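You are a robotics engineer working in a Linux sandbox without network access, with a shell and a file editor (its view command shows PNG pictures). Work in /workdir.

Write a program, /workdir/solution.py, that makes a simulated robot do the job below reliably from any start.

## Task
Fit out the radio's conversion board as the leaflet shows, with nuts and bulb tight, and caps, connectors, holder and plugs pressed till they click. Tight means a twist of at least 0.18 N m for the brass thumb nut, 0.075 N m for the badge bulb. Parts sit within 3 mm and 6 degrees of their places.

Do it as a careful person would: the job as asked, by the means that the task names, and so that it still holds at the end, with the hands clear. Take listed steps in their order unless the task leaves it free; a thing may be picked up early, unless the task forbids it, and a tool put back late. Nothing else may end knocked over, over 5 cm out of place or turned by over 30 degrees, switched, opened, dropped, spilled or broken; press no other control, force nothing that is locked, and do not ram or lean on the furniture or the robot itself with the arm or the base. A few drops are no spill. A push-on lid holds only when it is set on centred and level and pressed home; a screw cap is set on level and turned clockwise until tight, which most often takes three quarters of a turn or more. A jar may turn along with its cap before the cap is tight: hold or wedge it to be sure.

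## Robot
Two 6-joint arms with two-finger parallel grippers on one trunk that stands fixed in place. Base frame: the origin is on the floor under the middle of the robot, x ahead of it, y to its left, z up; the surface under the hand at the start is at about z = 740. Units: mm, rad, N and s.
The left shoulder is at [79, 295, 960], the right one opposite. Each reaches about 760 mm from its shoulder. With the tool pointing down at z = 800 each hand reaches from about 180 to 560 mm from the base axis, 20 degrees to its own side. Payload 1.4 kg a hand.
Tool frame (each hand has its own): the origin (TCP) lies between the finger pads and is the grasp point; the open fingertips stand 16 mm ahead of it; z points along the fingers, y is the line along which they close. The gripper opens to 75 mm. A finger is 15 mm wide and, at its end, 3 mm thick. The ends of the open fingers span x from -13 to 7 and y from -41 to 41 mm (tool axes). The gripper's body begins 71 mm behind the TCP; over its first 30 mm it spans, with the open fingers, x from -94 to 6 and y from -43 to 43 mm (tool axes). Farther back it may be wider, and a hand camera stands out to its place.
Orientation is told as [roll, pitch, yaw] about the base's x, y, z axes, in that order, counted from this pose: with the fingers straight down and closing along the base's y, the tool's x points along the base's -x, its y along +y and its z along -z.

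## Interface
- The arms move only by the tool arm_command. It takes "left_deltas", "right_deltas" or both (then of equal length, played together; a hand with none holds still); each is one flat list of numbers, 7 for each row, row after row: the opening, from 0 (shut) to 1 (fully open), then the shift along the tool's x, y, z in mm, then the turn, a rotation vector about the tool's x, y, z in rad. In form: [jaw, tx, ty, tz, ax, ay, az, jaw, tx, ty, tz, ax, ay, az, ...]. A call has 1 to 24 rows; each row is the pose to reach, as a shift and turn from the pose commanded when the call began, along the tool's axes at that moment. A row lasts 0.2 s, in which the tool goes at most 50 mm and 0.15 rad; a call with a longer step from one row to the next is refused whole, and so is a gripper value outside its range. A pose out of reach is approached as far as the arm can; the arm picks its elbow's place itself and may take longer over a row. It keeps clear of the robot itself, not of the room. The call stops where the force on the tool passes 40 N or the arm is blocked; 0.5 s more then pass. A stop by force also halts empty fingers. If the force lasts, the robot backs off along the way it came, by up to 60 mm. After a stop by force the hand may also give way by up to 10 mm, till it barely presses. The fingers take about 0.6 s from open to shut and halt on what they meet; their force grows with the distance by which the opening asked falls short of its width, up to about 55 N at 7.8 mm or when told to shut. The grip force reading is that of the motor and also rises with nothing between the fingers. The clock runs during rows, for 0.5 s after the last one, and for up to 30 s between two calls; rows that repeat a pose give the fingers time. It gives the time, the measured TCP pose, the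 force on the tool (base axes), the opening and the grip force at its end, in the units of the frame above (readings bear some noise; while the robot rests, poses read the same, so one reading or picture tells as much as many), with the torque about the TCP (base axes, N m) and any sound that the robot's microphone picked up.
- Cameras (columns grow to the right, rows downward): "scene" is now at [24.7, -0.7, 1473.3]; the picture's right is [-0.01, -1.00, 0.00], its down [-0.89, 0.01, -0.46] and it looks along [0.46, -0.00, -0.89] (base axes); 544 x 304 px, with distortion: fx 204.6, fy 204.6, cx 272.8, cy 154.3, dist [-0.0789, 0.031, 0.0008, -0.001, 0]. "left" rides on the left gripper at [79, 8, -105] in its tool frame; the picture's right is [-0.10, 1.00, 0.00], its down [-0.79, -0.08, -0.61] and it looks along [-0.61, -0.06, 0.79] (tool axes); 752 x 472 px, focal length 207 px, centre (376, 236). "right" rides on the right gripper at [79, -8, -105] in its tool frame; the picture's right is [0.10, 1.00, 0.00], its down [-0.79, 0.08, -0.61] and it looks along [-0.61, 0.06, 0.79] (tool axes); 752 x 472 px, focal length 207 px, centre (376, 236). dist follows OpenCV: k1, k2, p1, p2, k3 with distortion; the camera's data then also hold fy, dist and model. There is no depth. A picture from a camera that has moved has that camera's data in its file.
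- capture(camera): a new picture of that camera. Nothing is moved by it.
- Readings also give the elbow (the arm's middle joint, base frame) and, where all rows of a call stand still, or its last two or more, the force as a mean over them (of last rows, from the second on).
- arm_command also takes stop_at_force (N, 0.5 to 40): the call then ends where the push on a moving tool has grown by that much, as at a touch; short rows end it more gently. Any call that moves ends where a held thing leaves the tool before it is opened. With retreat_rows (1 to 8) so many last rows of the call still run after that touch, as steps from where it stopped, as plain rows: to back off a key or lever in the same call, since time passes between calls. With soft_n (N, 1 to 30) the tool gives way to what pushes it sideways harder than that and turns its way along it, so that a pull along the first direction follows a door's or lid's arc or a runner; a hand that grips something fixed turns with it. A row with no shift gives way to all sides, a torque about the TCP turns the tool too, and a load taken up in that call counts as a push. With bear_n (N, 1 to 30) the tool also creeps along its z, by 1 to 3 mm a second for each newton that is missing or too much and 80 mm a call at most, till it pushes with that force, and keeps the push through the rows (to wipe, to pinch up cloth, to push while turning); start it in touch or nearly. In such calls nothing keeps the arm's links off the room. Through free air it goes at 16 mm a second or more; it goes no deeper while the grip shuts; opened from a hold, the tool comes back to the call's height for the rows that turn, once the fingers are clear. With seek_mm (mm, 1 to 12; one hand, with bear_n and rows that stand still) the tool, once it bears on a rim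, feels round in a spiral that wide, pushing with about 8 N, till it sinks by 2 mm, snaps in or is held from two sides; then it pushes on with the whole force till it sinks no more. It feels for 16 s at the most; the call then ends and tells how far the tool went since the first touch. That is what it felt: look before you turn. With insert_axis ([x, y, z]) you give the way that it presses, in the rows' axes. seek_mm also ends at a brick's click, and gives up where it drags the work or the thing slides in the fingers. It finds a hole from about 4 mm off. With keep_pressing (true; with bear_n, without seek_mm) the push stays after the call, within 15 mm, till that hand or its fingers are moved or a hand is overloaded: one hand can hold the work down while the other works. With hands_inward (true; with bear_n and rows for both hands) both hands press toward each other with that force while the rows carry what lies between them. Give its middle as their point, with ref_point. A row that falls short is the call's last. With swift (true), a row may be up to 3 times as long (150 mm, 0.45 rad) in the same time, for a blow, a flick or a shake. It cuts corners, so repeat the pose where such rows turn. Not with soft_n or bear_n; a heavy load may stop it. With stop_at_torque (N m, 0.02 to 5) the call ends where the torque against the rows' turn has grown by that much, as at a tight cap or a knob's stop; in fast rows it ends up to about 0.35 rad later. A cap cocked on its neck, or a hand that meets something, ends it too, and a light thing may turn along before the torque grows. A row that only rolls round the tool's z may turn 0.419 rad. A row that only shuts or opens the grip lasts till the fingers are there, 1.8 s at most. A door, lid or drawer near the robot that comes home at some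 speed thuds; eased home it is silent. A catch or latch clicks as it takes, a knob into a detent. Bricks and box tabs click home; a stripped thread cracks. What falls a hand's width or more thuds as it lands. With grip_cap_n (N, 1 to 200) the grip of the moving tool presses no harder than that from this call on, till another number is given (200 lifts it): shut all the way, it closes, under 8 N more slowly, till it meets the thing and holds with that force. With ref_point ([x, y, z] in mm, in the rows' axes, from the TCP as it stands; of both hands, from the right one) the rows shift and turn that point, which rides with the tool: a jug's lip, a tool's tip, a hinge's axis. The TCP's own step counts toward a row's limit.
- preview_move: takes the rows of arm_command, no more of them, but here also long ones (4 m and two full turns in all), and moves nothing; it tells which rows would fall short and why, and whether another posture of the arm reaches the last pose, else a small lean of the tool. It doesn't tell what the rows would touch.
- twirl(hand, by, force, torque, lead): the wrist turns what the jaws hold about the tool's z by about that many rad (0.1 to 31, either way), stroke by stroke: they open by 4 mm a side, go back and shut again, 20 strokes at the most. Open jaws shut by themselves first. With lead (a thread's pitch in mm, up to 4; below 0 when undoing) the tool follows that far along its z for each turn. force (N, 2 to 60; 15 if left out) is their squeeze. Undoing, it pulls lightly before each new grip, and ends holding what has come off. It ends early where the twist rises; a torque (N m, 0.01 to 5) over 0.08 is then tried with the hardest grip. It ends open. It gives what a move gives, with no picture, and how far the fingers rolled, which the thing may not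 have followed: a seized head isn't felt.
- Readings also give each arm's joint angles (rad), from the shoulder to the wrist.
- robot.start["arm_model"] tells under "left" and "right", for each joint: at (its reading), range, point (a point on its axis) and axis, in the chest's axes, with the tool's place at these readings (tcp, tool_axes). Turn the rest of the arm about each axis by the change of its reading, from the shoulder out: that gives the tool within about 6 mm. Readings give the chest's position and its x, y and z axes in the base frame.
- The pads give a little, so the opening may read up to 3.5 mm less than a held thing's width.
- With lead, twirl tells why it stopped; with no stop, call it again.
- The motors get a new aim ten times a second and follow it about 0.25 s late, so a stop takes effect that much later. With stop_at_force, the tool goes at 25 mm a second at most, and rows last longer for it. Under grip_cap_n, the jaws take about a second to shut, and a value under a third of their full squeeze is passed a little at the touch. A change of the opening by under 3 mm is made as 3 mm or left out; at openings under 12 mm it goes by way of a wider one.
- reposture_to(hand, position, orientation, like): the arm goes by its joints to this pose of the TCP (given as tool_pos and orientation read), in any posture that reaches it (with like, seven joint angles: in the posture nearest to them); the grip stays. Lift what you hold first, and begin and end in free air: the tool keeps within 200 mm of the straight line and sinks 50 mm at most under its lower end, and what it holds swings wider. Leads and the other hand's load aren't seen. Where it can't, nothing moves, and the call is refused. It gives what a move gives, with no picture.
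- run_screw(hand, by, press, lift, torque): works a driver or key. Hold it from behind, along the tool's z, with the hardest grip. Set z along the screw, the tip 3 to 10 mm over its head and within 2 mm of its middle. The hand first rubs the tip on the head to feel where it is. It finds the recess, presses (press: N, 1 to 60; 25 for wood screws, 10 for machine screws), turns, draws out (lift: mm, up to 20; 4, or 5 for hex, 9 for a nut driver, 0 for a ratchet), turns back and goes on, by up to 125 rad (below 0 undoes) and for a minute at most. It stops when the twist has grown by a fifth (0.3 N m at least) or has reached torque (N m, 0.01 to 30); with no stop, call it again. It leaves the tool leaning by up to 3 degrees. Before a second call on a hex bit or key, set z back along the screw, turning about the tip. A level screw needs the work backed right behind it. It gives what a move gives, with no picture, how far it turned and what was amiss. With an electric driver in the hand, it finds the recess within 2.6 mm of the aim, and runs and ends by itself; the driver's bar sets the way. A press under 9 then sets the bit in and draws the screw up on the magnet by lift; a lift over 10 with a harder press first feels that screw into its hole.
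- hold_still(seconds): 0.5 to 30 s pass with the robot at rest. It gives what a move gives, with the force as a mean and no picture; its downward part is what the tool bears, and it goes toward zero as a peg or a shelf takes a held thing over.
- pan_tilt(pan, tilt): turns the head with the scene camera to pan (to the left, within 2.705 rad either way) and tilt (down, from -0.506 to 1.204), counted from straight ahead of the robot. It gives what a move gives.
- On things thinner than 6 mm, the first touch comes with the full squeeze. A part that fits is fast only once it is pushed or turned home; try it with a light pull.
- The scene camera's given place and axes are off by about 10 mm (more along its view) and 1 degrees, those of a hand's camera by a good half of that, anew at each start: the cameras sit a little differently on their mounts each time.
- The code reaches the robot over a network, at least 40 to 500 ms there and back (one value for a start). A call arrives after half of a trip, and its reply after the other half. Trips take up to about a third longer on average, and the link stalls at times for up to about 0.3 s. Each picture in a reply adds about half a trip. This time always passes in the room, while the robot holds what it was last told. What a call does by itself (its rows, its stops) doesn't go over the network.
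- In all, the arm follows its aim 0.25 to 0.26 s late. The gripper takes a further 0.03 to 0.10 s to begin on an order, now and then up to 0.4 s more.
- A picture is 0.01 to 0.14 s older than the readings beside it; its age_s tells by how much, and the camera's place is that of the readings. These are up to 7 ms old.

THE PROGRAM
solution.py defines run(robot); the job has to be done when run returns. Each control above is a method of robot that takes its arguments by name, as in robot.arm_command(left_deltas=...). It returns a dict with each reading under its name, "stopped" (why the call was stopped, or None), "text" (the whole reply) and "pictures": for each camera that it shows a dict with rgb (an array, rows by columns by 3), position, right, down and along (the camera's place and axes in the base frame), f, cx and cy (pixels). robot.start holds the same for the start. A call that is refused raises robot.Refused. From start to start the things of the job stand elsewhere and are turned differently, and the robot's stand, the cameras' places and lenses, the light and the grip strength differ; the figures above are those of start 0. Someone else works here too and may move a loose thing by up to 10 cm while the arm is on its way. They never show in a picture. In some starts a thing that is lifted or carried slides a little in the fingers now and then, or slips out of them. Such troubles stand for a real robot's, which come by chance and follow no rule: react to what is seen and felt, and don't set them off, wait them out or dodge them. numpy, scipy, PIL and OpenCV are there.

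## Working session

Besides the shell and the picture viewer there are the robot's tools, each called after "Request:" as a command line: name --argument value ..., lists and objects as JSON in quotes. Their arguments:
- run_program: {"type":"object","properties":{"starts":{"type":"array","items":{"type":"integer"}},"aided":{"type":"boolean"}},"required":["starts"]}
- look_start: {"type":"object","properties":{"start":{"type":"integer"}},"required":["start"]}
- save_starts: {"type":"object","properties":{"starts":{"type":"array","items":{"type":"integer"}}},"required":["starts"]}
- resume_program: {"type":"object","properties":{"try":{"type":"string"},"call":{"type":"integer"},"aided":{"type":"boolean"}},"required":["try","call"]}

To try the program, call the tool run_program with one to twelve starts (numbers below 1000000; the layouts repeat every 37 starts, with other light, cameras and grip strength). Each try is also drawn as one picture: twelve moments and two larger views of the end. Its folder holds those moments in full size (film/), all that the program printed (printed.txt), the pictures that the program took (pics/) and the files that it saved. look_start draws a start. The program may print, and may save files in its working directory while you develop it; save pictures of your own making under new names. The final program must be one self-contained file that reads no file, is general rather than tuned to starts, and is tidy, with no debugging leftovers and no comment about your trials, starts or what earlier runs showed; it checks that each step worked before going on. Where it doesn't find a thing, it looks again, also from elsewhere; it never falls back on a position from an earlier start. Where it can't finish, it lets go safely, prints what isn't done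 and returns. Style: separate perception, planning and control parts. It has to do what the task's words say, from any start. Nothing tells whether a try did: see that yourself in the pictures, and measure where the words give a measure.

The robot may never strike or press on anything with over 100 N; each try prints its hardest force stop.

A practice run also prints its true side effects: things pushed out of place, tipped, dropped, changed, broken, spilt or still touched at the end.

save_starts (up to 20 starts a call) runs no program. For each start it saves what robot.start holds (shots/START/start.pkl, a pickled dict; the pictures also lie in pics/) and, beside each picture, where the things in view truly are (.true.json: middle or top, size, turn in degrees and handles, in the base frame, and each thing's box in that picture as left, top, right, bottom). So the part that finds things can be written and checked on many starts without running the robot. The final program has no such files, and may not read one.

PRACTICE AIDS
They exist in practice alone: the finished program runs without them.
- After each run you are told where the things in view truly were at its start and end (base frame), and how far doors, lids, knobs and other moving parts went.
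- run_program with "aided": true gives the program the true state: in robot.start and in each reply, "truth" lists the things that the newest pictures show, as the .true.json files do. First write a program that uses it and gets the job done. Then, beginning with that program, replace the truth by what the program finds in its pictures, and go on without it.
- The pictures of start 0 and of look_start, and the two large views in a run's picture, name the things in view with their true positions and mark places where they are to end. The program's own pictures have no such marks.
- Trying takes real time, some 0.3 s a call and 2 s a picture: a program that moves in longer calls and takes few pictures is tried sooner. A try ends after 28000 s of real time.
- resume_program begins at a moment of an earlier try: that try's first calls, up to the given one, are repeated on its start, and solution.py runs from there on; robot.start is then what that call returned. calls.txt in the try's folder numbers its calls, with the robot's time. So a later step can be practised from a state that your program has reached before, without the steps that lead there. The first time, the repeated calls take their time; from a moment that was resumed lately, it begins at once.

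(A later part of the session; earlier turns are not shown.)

View /workdir/runs/003_start0/film.png

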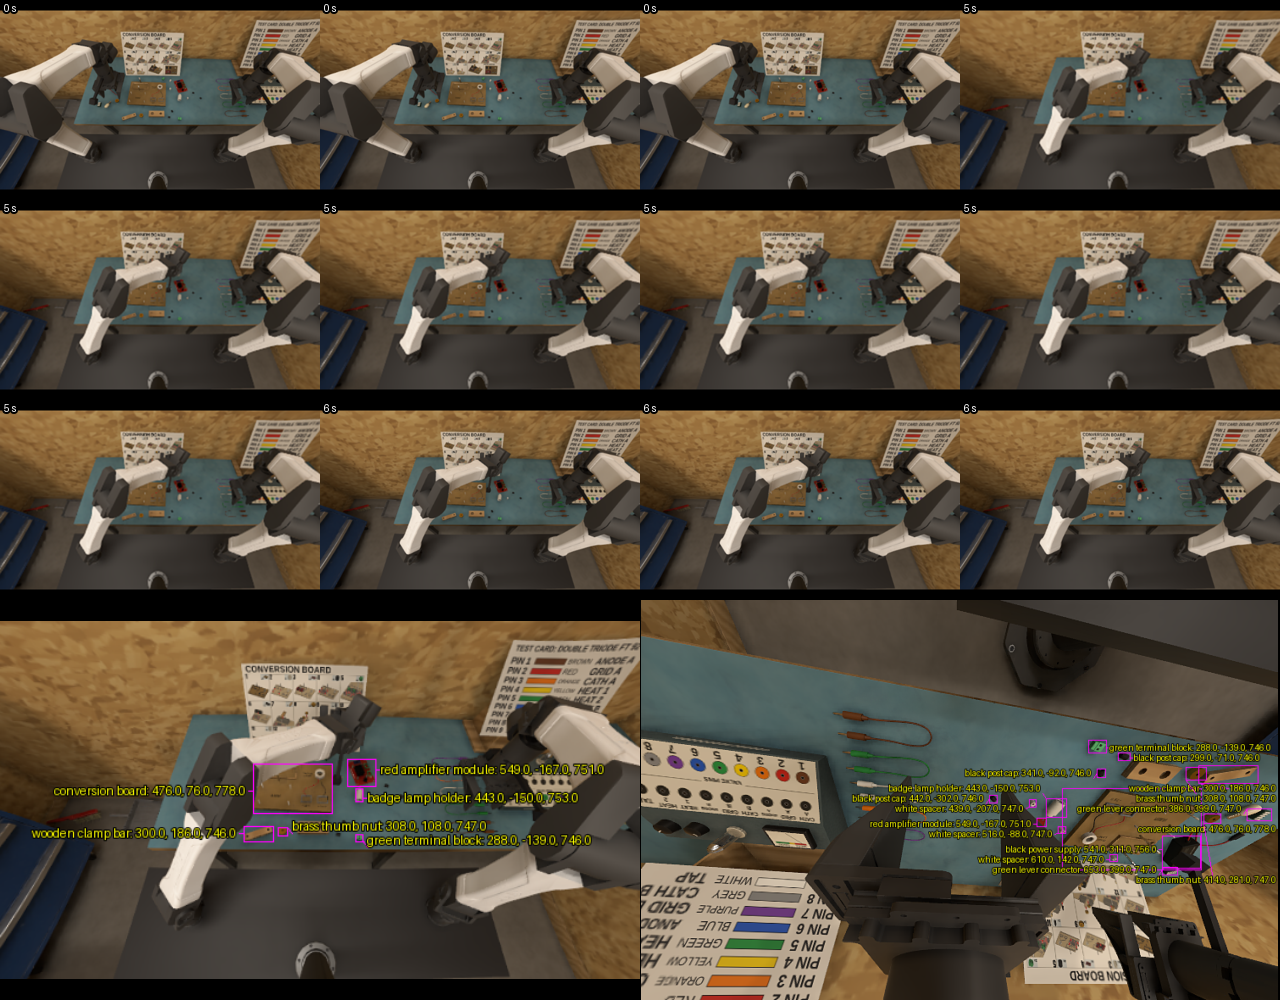

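```bash
cd /workdir; python3 -c "
import cv2,numpy as np
ims=[cv2.imread(f'runs/003_start0/pics/{n}_left.png')[::-1,::-1] for n in ('002','004','006','009')]
cv2.imwrite('v/a.png',np.vstack([np.hstack(ims[:2]),np.hstack(ims[2:])]))
"
```

```text
(no output)
```

View /workdir/v/a.png

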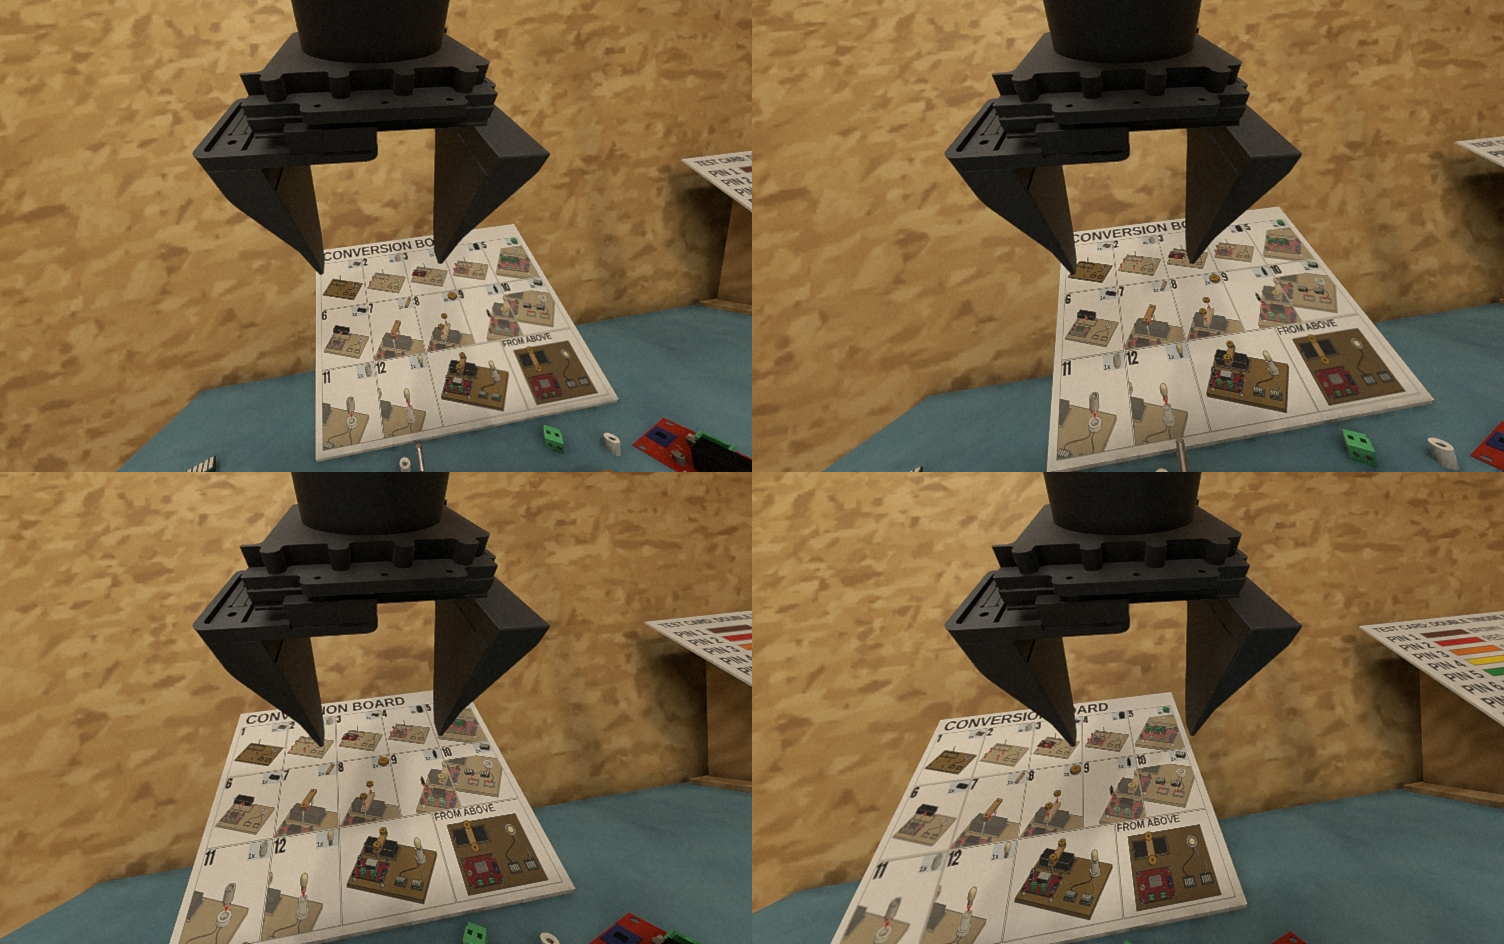

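```bash
cd /workdir; cat > solution.py <<'EOF'
import numpy as np, os, sys, time, pickle
from scipy.spatial.transform import Rotation as Rot
R0=np.diag([-1.,1,-1])
def ori2R(o): return Rot.from_euler('xyz',o).as_matrix()@R0
def run(robot):
    out=[]
    o=np.array([635.,53,740]); up=np.array([0.52,0,0.854]); n=np.array([-0.854,0,0.52])
    pitch=-1.05
    R=ori2R([0,pitch,0])
    for hand,ys in (('left',(220,140,60)),('right',(-110,-30))):
      robot.reposture_to(hand=hand,position=[500,ys[0],1000],orientation=[0,pitch,0])
      for v in (200,120,45):
        for y in ys:
            cam=o+up*v+n*150; cam[1]=y
            pos=cam-R@np.array([79,0,-105.])
            try:
                r=robot.reposture_to(hand=hand,position=pos.tolist(),orientation=[0,pitch,0])
                r=robot.capture(camera=hand)
                out.append((y,v,r['pictures'][hand]))
            except robot.Refused as e: print('refused',e)
      robot.reposture_to(hand=hand,position=[500,ys[0],1000],orientation=[0,pitch,0])
      robot.reposture_to(hand=hand,position=[320,300 if hand=='left' else -300,970],orientation=[0,0,0])
    pickle.dump(out,open('leaf.pkl','wb'))
EOF
```

```text
(no output)
```

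Request:
run_program --starts '[0]'

```text
start 0: the program ran to its end; ended at 23 s after 30 calls; force stops 0; side effects: none; picture: runs/004_start0/film.png
truly, at the start (base frame, mm): conversion board middle [476.0, 76.0, 778.0], turned -93.0 degrees; red amplifier module middle [549.0, -167.0, 751.0], turned 16.0 degrees; white spacer middle [516.0, -88.0, 747.0], turned 147.0 degrees; white spacer middle [610.0, 142.0, 747.0], turned 158.0 degrees; white spacer middle [439.0, -207.0, 747.0], turned -79.0 degrees; black power supply middle [541.0, 311.0, 756.0], turned 31.0 degrees; wooden clamp bar middle [300.0, 186.0, 746.0], turned -160.0 degrees; black post cap middle [442.0, -302.0, 746.0], turned -131.0 degrees; black post cap middle [299.0, -71.0, 746.0], turned 76.0 degrees; black post cap middle [486.0, -254.0, 746.0], turned -111.0 degrees; black post cap middle [341.0, -92.0, 746.0], turned -155.0 degrees; green terminal block middle [288.0, -139.0, 746.0], turned 174.0 degrees; green terminal block middle [610.0, -39.0, 746.0], turned -128.0 degrees; brass thumb nut middle [308.0, 108.0, 747.0], turned 12.0 degrees; brass thumb nut middle [414.0, 281.0, 747.0], turned -105.0 degrees; green lever connector middle [386.0, 399.0, 747.0], turned 0.0 degrees
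truly, at the end (base frame, mm): conversion board middle [476.0, 76.0, 778.0], turned -93.0 degrees; red amplifier module middle [549.0, -167.0, 751.0], turned 16.0 degrees; white spacer middle [610.0, 142.0, 747.0], turned 158.0 degrees; white spacer middle [439.0, -207.0, 747.0], turned -79.0 degrees; black power supply middle [541.0, 311.0, 756.0], turned 31.0 degrees; wooden clamp bar middle [300.0, 186.0, 746.0], turned -160.0 degrees; black post cap middle [442.0, -302.0, 746.0], turned -131.0 degrees; black post cap middle [299.0, -71.0, 746.0], turned 76.0 degrees; black post cap middle [486.0, -254.0, 746.0], turned -111.0 degrees; black post cap middle [341.0, -92.0, 746.0], turned -155.0 degrees; green terminal block middle [288.0, -139.0, 746.0], turned 174.0 degrees; green terminal block middle [610.0, -39.0, 746.0], turned -128.0 degrees; brass thumb nut middle [308.0, 108.0, 747.0], turned 12.0 degrees; brass thumb nut middle [414.0, 281.0, 747.0], turned -105.0 degrees; green lever connector middle [386.0, 399.0, 747.0], turned 0.0 degrees; green lever connector middle [653.0, 399.0, 747.0], turned 119.0 degrees
refused it found no way there; nothing moved
refused it found no way there; nothing moved
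refused it found no way there; nothing moved
refused it found no way there; nothing moved
refused it found no way there; nothing moved
refused it found no way there; nothing moved
```

```bash
cd /workdir; cat > rect.py <<'EOF'
import cv2,numpy as np,pickle
def rect(p,o,ex,ey,w,h,s):
    X,Y=np.meshgrid(np.arange(int(w*s))/s,np.arange(int(h*s))/s)
    P=o+X[...,None]*ex+Y[...,None]*ey-p['position']
    z=P@p['along']
    u=p['cx']+p['f']*(P@p['right'])/z; v=p['cy']+p['f']*(P@p['down'])/z
    return cv2.remap(p['rgb'][...,::-1].copy(),u.astype('f4'),v.astype('f4'),cv2.INTER_LANCZOS4)
if __name__=='__main__':
    out=pickle.load(open('runs/004_start0/leaf.pkl','rb'))
    o=np.array([635.,53,740]); up=np.array([0.52,0,0.854])
    ims=[]
    for y,v,p in out:
        print(y,v)
        c=o+up*(v+90); c[1]=y+130
        ims.append(rect(p,c,np.array([0,-1.,0]),-up,260,130,6))
        cv2.imwrite(f'v/l_{y}_{v}.png',ims[-1])
EOF
python3 rect.py
```

```text
220 120
140 120
60 120
220 45
140 45
60 45
-110 120
-110 45
-30 45
```

View /workdir/v/l_140_200.png

```text
The path /workdir/v/l_140_200.png does not exist. Please provide a valid path.
```

```bash
cd /workdir; python3 -c "
from rect import *
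out=pickle.load(open('runs/004_start0/leaf.pkl','rb'))
o=np.array([635.,53,740]); up=np.array([0.52,0,0.854])
for y,v,p in out:
    c=o+up*(v+150); c[1]=y+130
    cv2.imwrite(f'v/l_{y}_{v}.png',rect(p,c,np.array([0,-1.,0]),-up,260,190,5.5))
"
```

```text
(no output)
```

View /workdir/v/l_140_120.png

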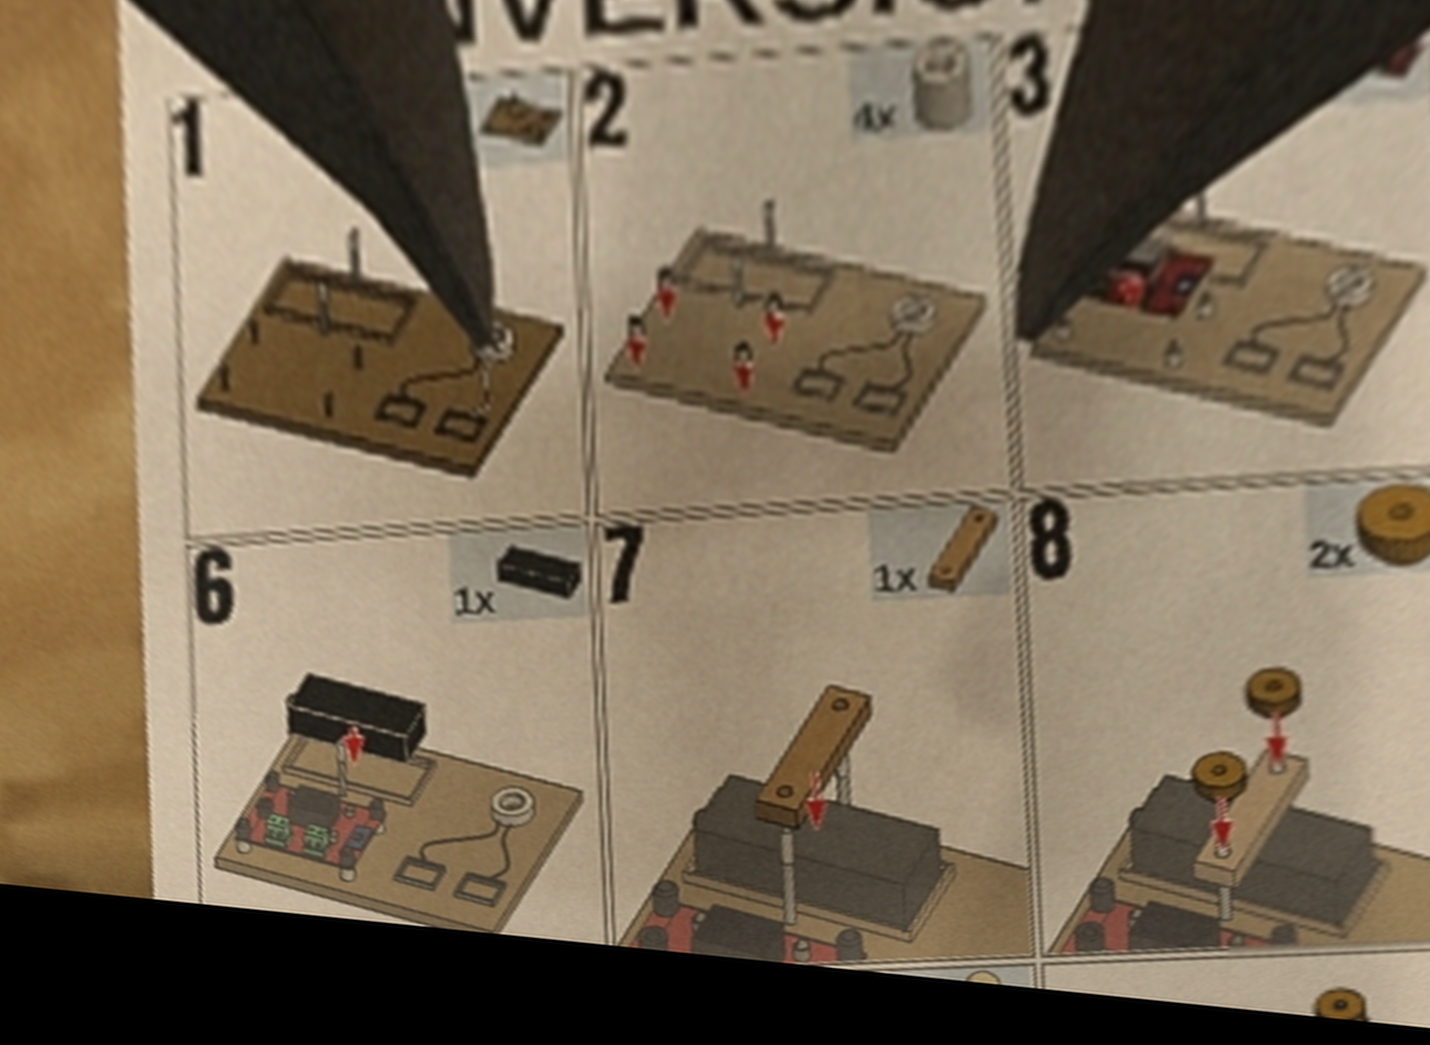

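View /workdir/v/l_-110_120.png

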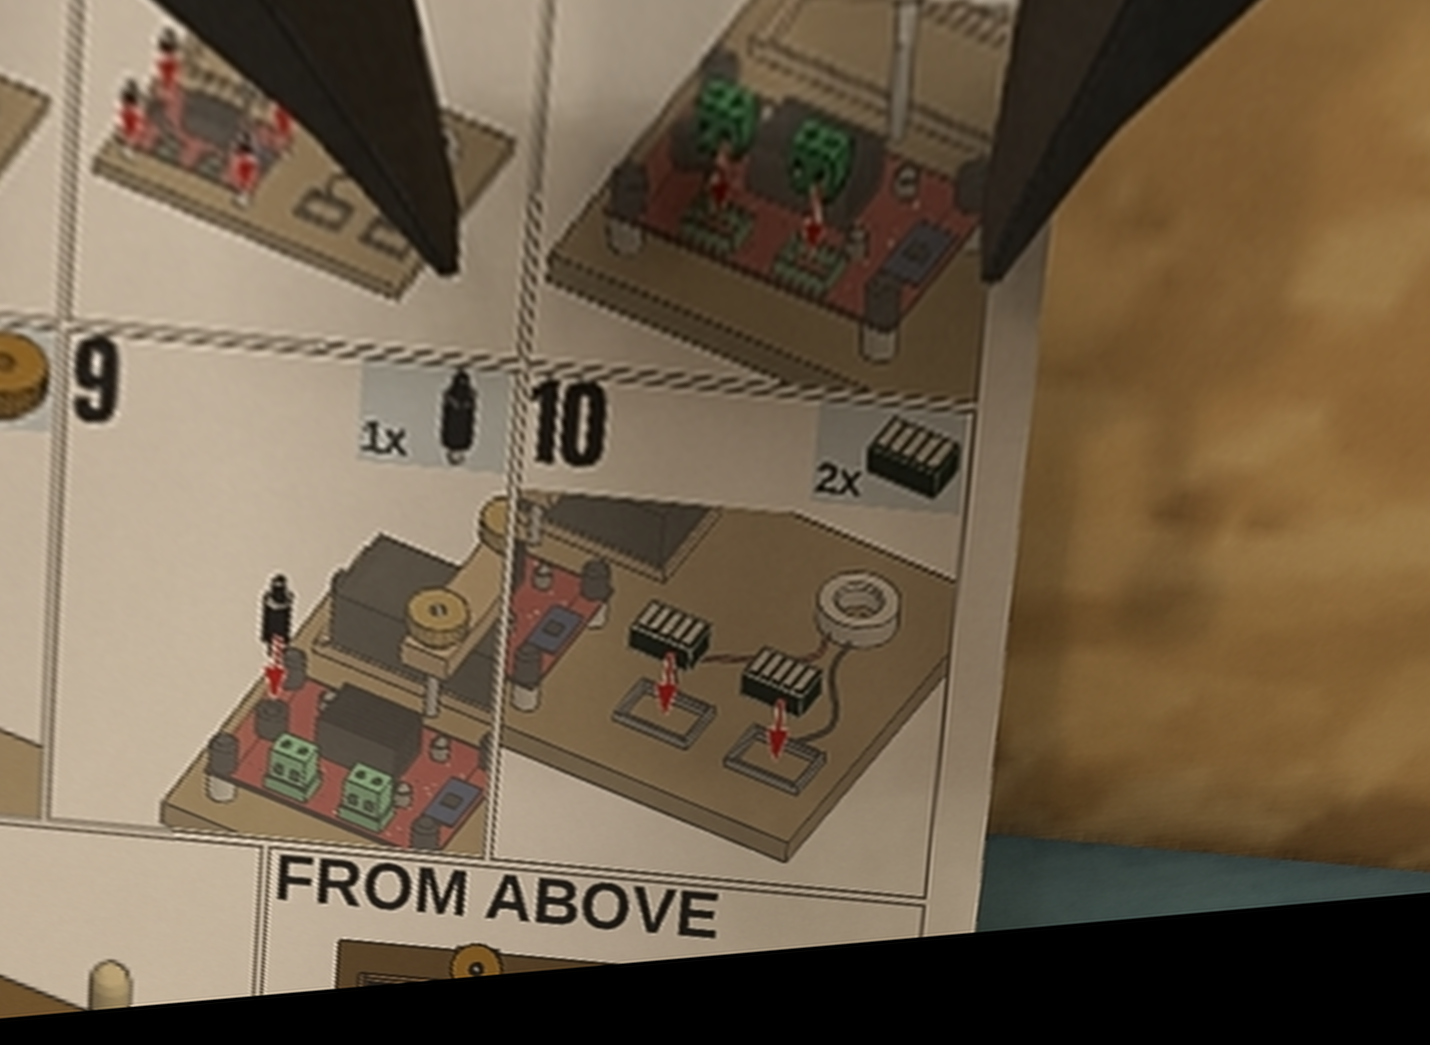

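View /workdir/v/l_-30_45.png

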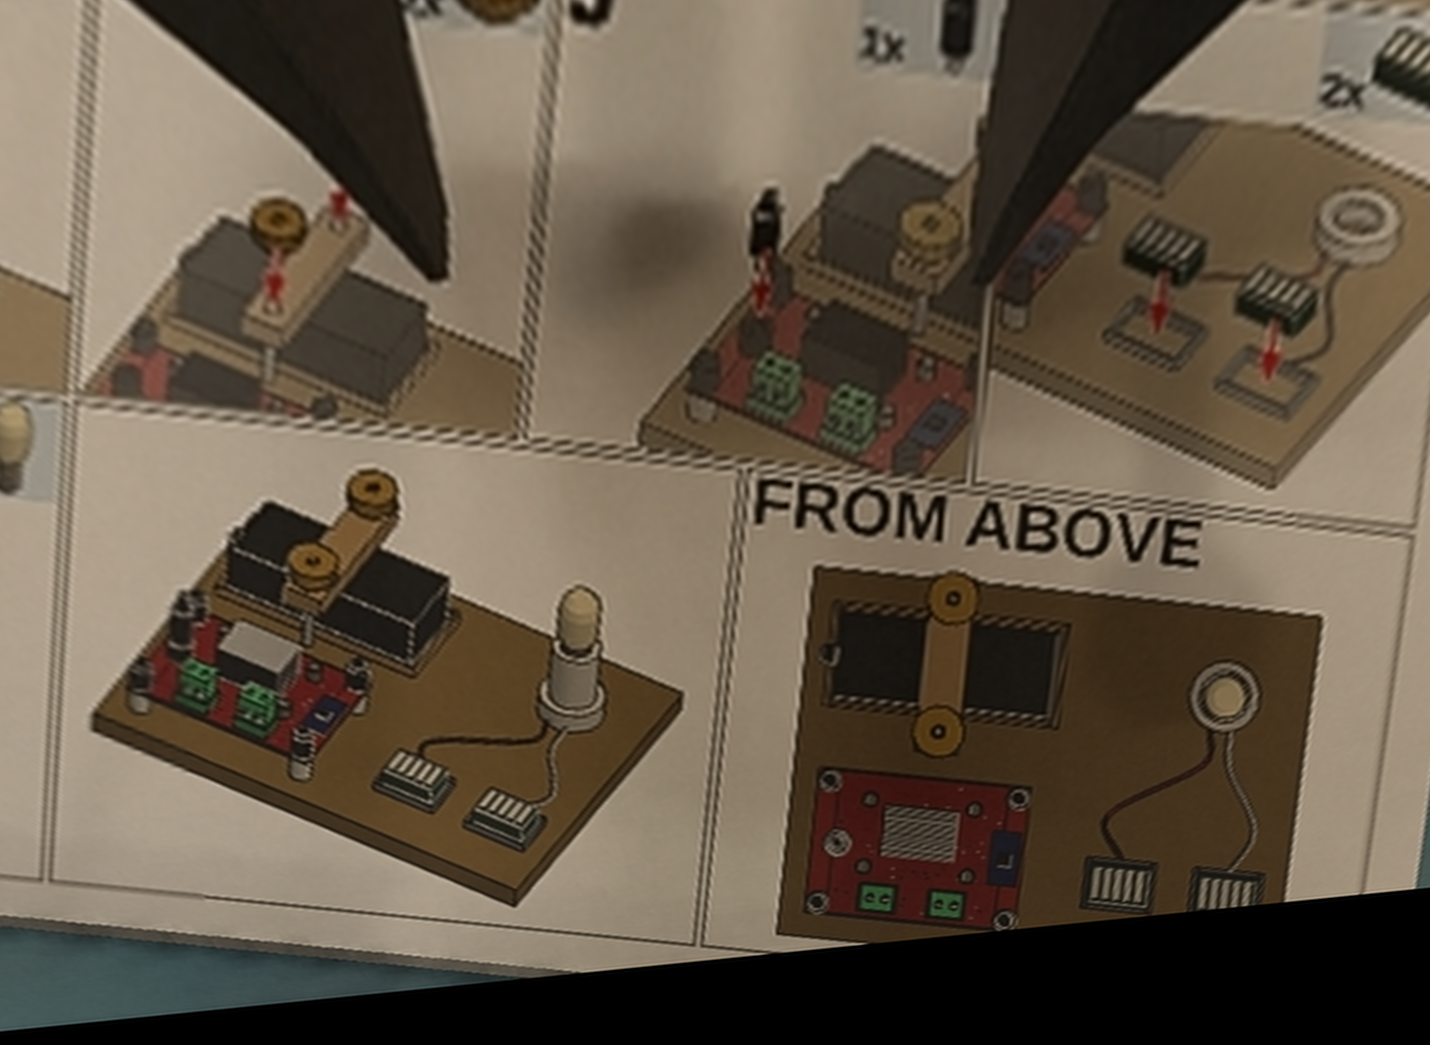

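View /workdir/v/l_60_120.png

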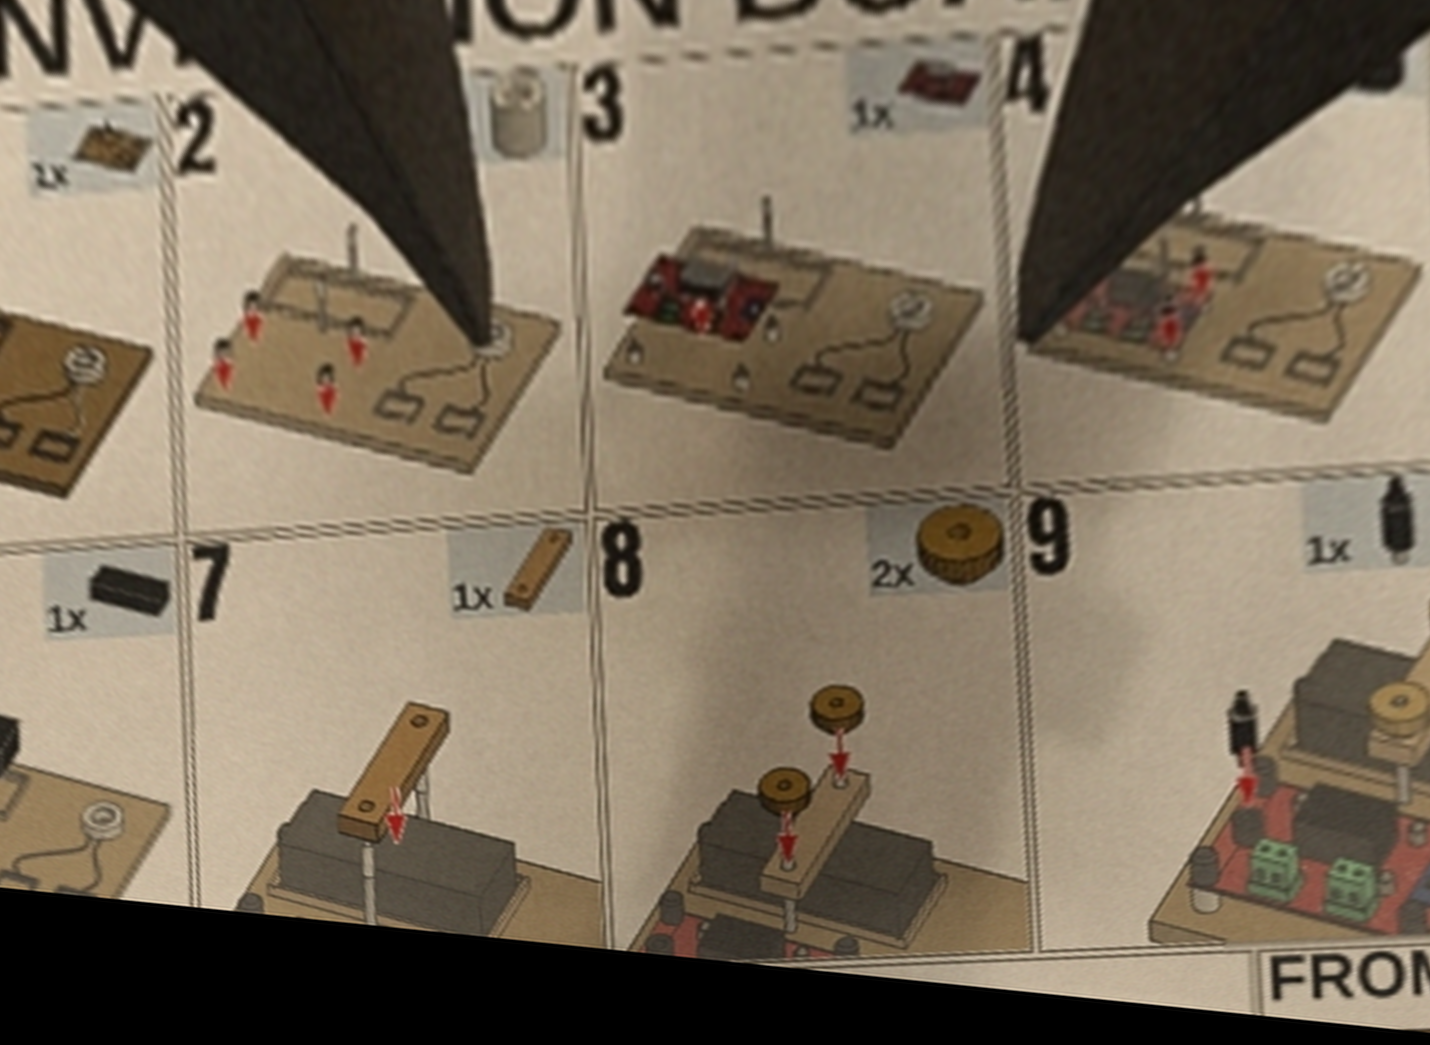

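```bash
cd /workdir; python3 -c "
import cv2
a=cv2.imread('v/l_140_45.png'); cv2.imwrite('v/a.png',a[350:1000,100:1000])
import json,glob,collections
import numpy as np
allp=collections.defaultdict(list)
for s in range(20):
    th={}
    for f in glob.glob(f'shots/{s}/pics/*.true.json'):
        for t in json.load(open(f))['things']: th[(t['name'],tuple(t['centre']))]=t
    b=[t for t in th.values() if t['name']=='conversion board'][0]
    print(s,b['centre'],b['yaw'],b['foot_top_z'],len(th))
    for t in th.values(): allp[t['name']].append(t['centre'][:2]+[t['centre'][2]-b['foot_top_z'][0],t['tilt'],t['centre'][0]-b['centre'][0],t['centre'][1]-b['centre'][1]]+t['size'])
for k,v in allp.items():
    v=np.array(v); print(k,len(v),'min',v.min(0),'max',v.max(0))
"
```

```text
0 [476.0, 76.0, 778.0] -93.0 [740.0, 815.0] 16
1 [569.0, 34.0, 778.0] -89.0 [740.0, 815.0] 16
2 [507.0, 99.0, 778.0] -91.0 [740.0, 815.0] 16
3 [518.0, 48.0, 778.0] 92.0 [740.0, 815.0] 16
4 [562.0, 125.0, 778.0] -92.0 [740.0, 815.0] 16
5 [475.0, -20.0, 778.0] -90.0 [740.0, 815.0] 16
6 [537.0, 132.0, 778.0] -88.0 [740.0, 815.0] 16
7 [507.0, 44.0, 778.0] -89.0 [740.0, 815.0] 16
8 [544.0, 40.0, 778.0] -94.0 [740.0, 815.0] 16
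9 [525.0, 30.0, 778.0] -90.0 [740.0, 815.0] 16
10 [525.0, 30.0, 778.0] -90.0 [740.0, 815.0] 16
11 [522.0, 127.0, 778.0] -91.0 [740.0, 815.0] 16
12 [375.0, -20.0, 778.0] -90.0 [740.0, 815.0] 16
13 [498.0, -21.0, 778.0] -91.0 [740.0, 815.0] 16
14 [578.0, 92.0, 778.0] -89.0 [740.0, 815.0] 16
15 [569.0, -34.0, 778.0] -87.0 [740.0, 815.0] 16
16 [525.0, -70.0, 778.0] -90.0 [740.0, 815.0] 16
17 [593.0, 141.0, 778.0] -91.0 [740.0, 815.0] 16
18 [490.0, -130.0, 778.0] -93.0 [740.0, 815.0] 16
19 [525.0, 80.0, 778.0] -90.0 [740.0, 815.0] 16
conversion board 20 min [ 375. -130.   38.    0.    0.    0.  260.  190.   75.] max [593. 141.  38.   0.   0.   0. 260. 190.  75.]
red amplifier module 20 min [ 423. -484.   11.    0.  -97. -418.  110.   76.   23.] max [ 757.  -78.   11.    0.  250. -210.  110.   76.   23.]
white spacer 71 min [ 199. -419.    7.    0. -223. -459.   12.   12.   14.] max [665. 182.   7.   0. 146.  98.  12.  12.  14.]
black power supply 20 min [396. 215.  16.   0. -77. 209. 120.  43.  32.] max [704. 382.  16.   0. 163. 367. 120.  43.  32.]
wooden clamp bar 20 min [ 288.    0.    6.    0. -187.   34.   22.   90.   12.] max [564. 522.   6.   0.  72. 410.  22.  90.  12.]
black post cap 68 min [ 257. -524.    6.   90. -221. -453.   12.   12.   15.] max [684.  71.   6.  90. 147.  76.  12.  12.  15.]
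green terminal block 40 min [ 203. -427.    6.   90. -197. -402.   17.   13.   22.] max [697. 202.   6.  90. 160. 190.  17.  13.  22.]
brass thumb nut 40 min [ 192.  -84.    7.    0. -220. -114.   26.   26.   15.] max [722. 459.   7.   0. 153. 403.  26.  26.  15.]
green lever connector 20 min [ 338.  -97.    7.    0. -201.   33.   30.   20.   14.] max [566. 542.   7.   0. 149. 417.  30.  20.  14.]
badge lamp holder 1 min [ 450. -340.   13.   90.  -75. -270.   26.   26.   45.] max [ 450. -340.   13.   90.  -75. -270.   26.   26.   45.]
```

View /workdir/v/a.png

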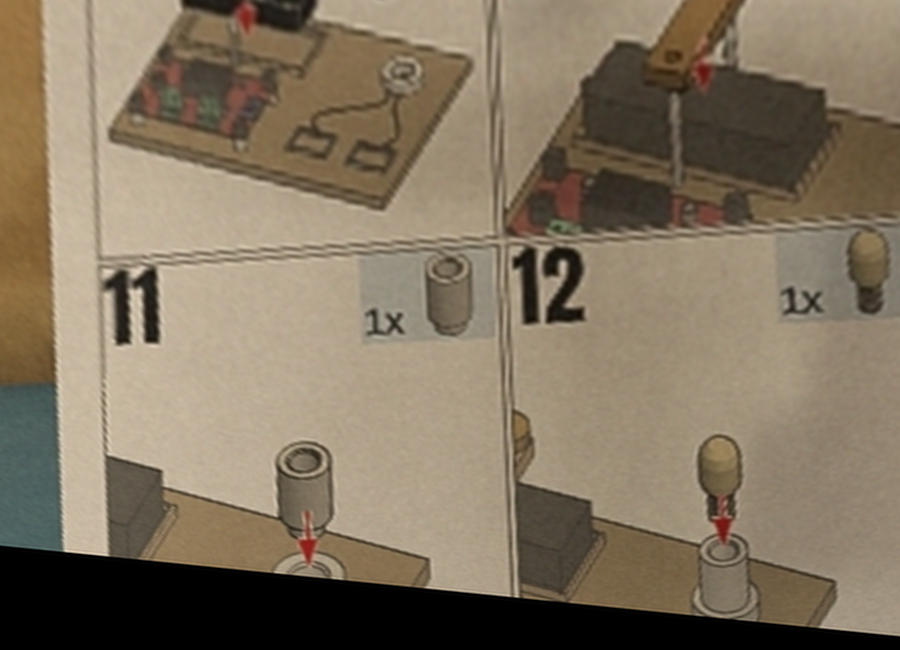

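```bash
cd /workdir; cat > topdown.py <<'EOF'
import cv2,numpy as np,pickle,sys
def proj(p,P):
    P=P-p['position']; z=P@p['along']; x=(P@p['right'])/z; y=(P@p['down'])/z
    if 'dist' in p:
        k1,k2,p1,p2,k3=p['dist']; r2=x*x+y*y; g=1+k1*r2+k2*r2*r2+k3*r2**3
        x,y=x*g+2*p1*x*y+p2*(r2+2*x*x), y*g+p1*(r2+2*y*y)+2*p2*x*y
    return p['cx']+p['f']*x,p['cy']+p.get('fy',p['f'])*y
def top(p,x0=100,x1=850,y0=-650,y1=650,s=0.58,z=745):
    Y,X=np.meshgrid(y1-np.arange(int((y1-y0)*s))/s,x1-np.arange(int((x1-x0)*s))/s)
    u,v=proj(p,np.stack([X,Y,X*0+z],-1))
    return cv2.remap(p['rgb'][...,::-1].copy(),u.astype('f4'),v.astype('f4'),cv2.INTER_CUBIC)
if __name__=='__main__':
    ims=[]
    for s in map(int,sys.argv[1:]):
        d=pickle.load(open(f'shots/{s}/start.pkl','rb'))
        im=top(d['pictures']['scene']); cv2.putText(im,str(s),(10,30),0,1,(0,255,255),2); ims.append(im)
    cv2.imwrite('v/a.png',np.vstack([np.hstack(ims[i:i+2]) for i in range(0,len(ims),2)]))
EOF
python3 topdown.py 3 12 14 17 18 15
```

```text
(no output)
```

View /workdir/v/a.png

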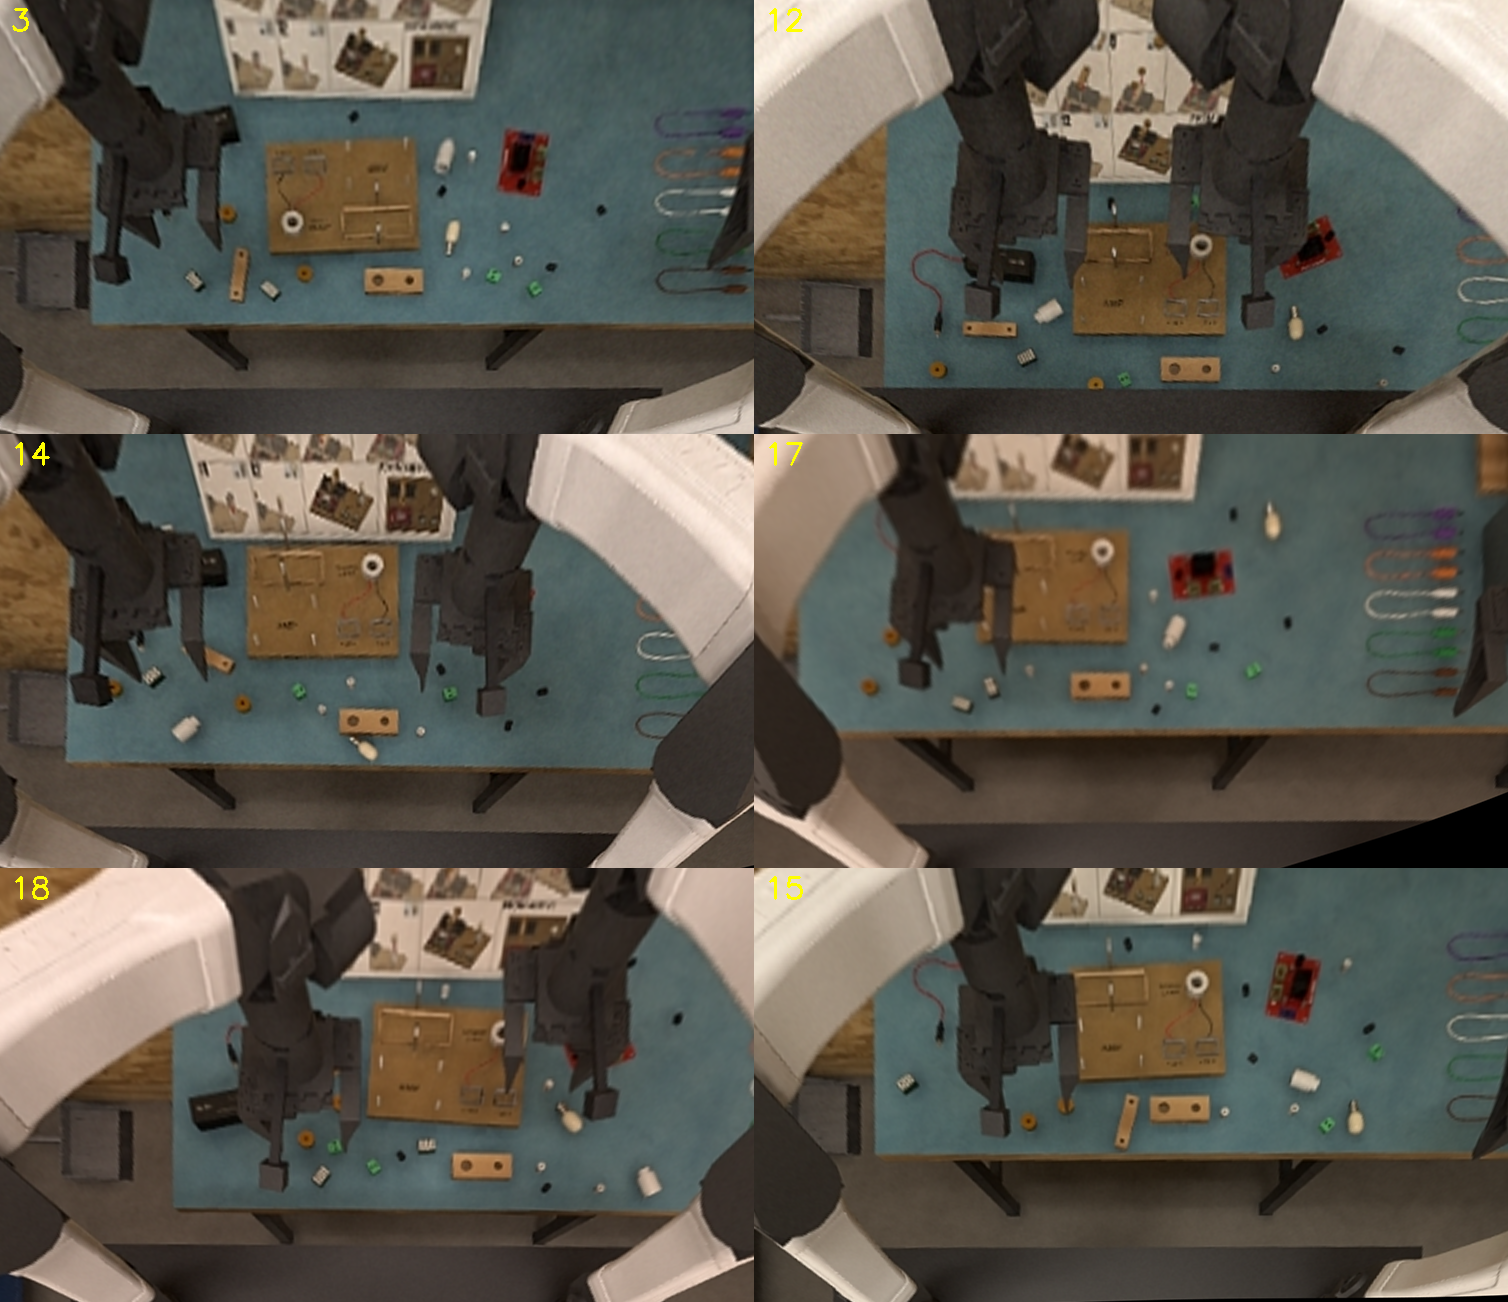

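```bash
cd /workdir
python3 -c "
import pickle,numpy as np
from scipy.spatial.transform import Rotation as Rot
np.set_printoptions(precision=3,suppress=True,linewidth=150)
for h in ('left','right'):
  Z=[]
  for s in range(20):
    d=pickle.load(open(f'shots/{s}/start.pkl','rb')); m=d['arm_model'][h]
    P=np.array(m['point']+[m['tcp']]); A=np.array(m['axis']+m['tool_axes'])
    ref=[0,0,0,np.pi/2,np.pi/2,np.pi/2,0]
    for j in (6,5,4,3,1,0):
        R=Rot.from_rotvec(A[j]/np.linalg.norm(A[j])*(ref[j]-m['at'][j])).as_matrix()
        P[j+1:]=(P[j+1:]-P[j])@R.T+P[j]; A[j+1:]=A[j+1:]@R.T
    Z.append(np.vstack([P,A]))
    if h=='left':
        p=d['pictures'][h]; R=Rot.from_euler('xyz',d[h+'_orientation']).as_matrix()@np.diag([-1.,1,-1])
        print(s,d['chest position'],d['head pan, tilt'],R.T@(p['position']-d[h+'_tool_pos']),R.T@p['along'],R.T@p['right'],p['f'],p['cx'],p['cy'],d['pictures']['scene']['f'],d['pictures']['scene']['position'])
  Z=np.array(Z); print(h); print(np.hstack([Z.mean(0),Z.std(0)]))
"
```

```text
0 [0.1, -0.1, 959.9] [-0.009, 1.091] [  78.613    7.687 -104.62 ] [-0.609 -0.06   0.791] [-0.098  0.995  0.   ] 207.4 376.0 236.0 204.6 [  24.7   -0.7 1473.3]
1 [0.0, -0.3, 960.0] [0.204, 0.923] [  79.44     7.181 -104.437] [-0.61  -0.059  0.791] [-0.097  0.995  0.   ] 207.4 376.0 236.0 222.2 [  35.7   16.8 1486.3]
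2 [-0.1, 0.1, 960.0] [0.129, 0.997] [  78.204    8.273 -104.376] [-0.609 -0.061  0.791] [-0.1    0.995 -0.   ] 207.4 376.0 236.0 222.2 [  31.4   10.1 1480.3]
3 [0.0, -0.1, 960.1] [0.052, 0.927] [  79.542    7.233 -104.193] [-0.609 -0.058  0.791] [-0.098  0.995 -0.002] 207.4 376.0 236.0 196.1 [  37.     4.3 1486. ]
4 [-0.2, 0.1, 960.0] [0.176, 1.0] [  79.714    8.488 -104.183] [-0.609 -0.06   0.791] [-0.097  0.995  0.001] 207.4 376.0 236.0 229.6 [  30.6   13.6 1480. ]
5 [-0.1, -0.2, 960.0] [-0.182, 1.079] [  78.216    8.313 -103.834] [-0.61  -0.058  0.79 ] [-0.097  0.995 -0.001] 207.4 376.0 236.0 250.4 [  24.4  -12.9 1474.1]
6 [0.1, -0.2, 960.1] [0.333, 0.953] [  78.929    8.095 -104.554] [-0.609 -0.059  0.791] [-0.097  0.995  0.   ] 207.4 376.0 236.0 252.2 [  30.8   26.5 1483.8]
7 [0.2, 0.0, 960.1] [0.218, 1.175] [  78.954    8.737 -104.305] [-0.609 -0.06   0.791] [-0.097  0.995  0.   ] 207.4 376.0 236.0 237.6 [  16.2   13.8 1467.7]
8 [0.0, -0.0, 960.0] [0.26, 0.981] [  78.64     7.495 -104.123] [-0.61 -0.06  0.79] [-0.098  0.995  0.001] 207.4 376.0 236.0 264.3 [  30.5   20.3 1481.6]
9 [-0.0, -0.1, 960.0] [-0.016, 0.998] [  78.947    6.898 -104.151] [-0.609 -0.06   0.791] [-0.097  0.995  0.   ] 207.4 376.0 236.0 256.2 [  31.9   -1.2 1480.2]
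10 [0.1, 0.2, 960.2] [-0.133, 1.031] [  79.52     7.232 -104.233] [-0.61  -0.061  0.79 ] [-0.099  0.995  0.   ] 207.4 376.0 236.0 271.5 [  28.8  -10.  1477.6]
11 [0.0, 0.2, 959.9] [0.098, 0.997] [  78.94     7.705 -104.2  ] [-0.608 -0.058  0.792] [-0.097  0.995 -0.001] 207.4 376.0 236.0 268.9 [  31.7    7.6 1480.3]
12 [-0.0, -0.1, 960.0] [-0.145, 1.107] [  78.849    7.176 -104.395] [-0.609 -0.059  0.791] [-0.097  0.995 -0.   ] 207.4 376.0 236.0 249.1 [  22.8  -10.1 1472.3]
13 [0.0, -0.1, 960.1] [-0.065, 1.063] [  78.761    8.266 -104.643] [-0.609 -0.061  0.791] [-0.099  0.995  0.   ] 207.4 376.0 236.0 229.0 [  26.8   -4.6 1475.3]
14 [0.1, -0.1, 959.9] [0.188, 1.028] [  79.646    8.172 -104.36 ] [-0.61  -0.059  0.79 ] [-0.096  0.995 -0.   ] 207.4 376.0 236.0 225.0 [  28.4   14.1 1477.9]
15 [0.1, 0.2, 960.0] [0.028, 0.93] [  80.044    7.851 -104.298] [-0.609 -0.061  0.791] [-0.097  0.995  0.002] 207.4 376.0 236.0 249.4 [  36.9    2.3 1485.8]
16 [0.1, -0.1, 959.9] [0.059, 1.166] [  80.053    7.761 -104.414] [-0.609 -0.06   0.791] [-0.097  0.995  0.   ] 207.4 376.0 236.0 221.0 [  18.3    3.8 1468.3]
17 [0.1, -0.1, 959.9] [0.312, 0.934] [  78.816    7.212 -104.181] [-0.61  -0.062  0.79 ] [-0.1    0.995  0.   ] 207.4 376.0 236.0 198.9 [  32.6   25.4 1485.4]
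18 [0.0, 0.1, 959.8] [-0.024, 0.984] [  78.635    7.83  -104.409] [-0.609 -0.059  0.791] [-0.098  0.995 -0.001] 207.4 376.0 236.0 221.1 [  33.    -1.9 1481.4]
19 [-0.1, 0.1, 960.1] [0.119, 1.023] [  78.524    7.233 -104.453] [-0.61 -0.06  0.79] [-0.097  0.995  0.001] 207.4 376.0 236.0 225.3 [  29.6    9.  1478.4]
left
[[ 60.    300.    -40.9     0.      0.      0.   ]
 [ 80.002 299.974  -0.      0.031   0.025   0.   ]
 [ 80.002 299.974  -0.      0.031   0.025   0.   ]
 [ 80.001 299.984 263.998   0.032   0.03    0.033]
 [324.988 299.983 323.995   0.034   0.031   0.036]
 [364.501 300.007 249.985   0.028   0.034   0.035]
 [324.998 300.012 214.693   0.034   0.029   0.036]
 [281.006 299.999  83.693   0.028   0.036   0.031]
 [  0.      0.     -1.      0.      0.      0.   ]
 [ -0.      1.      0.      0.      0.      0.   ]
 [  0.      0.      0.      0.      0.      0.   ]
 [ -0.      1.     -0.      0.      0.      0.   ]
 [ -0.      1.      0.      0.      0.      0.   ]
 [  1.      0.     -0.      0.      0.      0.   ]
 [  0.     -0.      1.      0.      0.      0.   ]
 [ -1.     -0.      0.      0.      0.      0.   ]
 [  0.      1.     -0.      0.      0.      0.   ]
 [ -0.      0.     -1.      0.      0.      0.   ]]
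right
[[  60.    -300.     -40.9      0.       0.       0.   ]
 [  80.006 -299.977   -0.       0.037    0.025    0.   ]
 [  80.006 -299.977   -0.       0.037    0.025    0.   ]
 [  80.003 -299.971  264.       0.034    0.032    0.028]
 [ 325.002 -299.979  324.001    0.03     0.029    0.034]
 [ 364.512 -299.988  250.017    0.026    0.033    0.036]
 [ 324.999 -299.989  214.7      0.04     0.031    0.034]
 [ 280.986 -299.995   83.699    0.036    0.044    0.04 ]
 [   0.       0.       1.       0.       0.       0.   ]
 [  -0.       1.       0.       0.       0.       0.   ]
 [   0.       0.       0.       0.       0.       0.   ]
 [  -0.       1.       0.       0.       0.       0.   ]
 [  -0.       1.       0.       0.       0.       0.   ]
 [  -1.      -0.       0.       0.       0.       0.   ]
 [   0.      -0.      -1.       0.       0.       0.   ]
 [  -1.       0.      -0.       0.       0.       0.   ]
 [   0.       1.      -0.       0.       0.       0.   ]
 [   0.      -0.      -1.       0.       0.       0.   ]]
```

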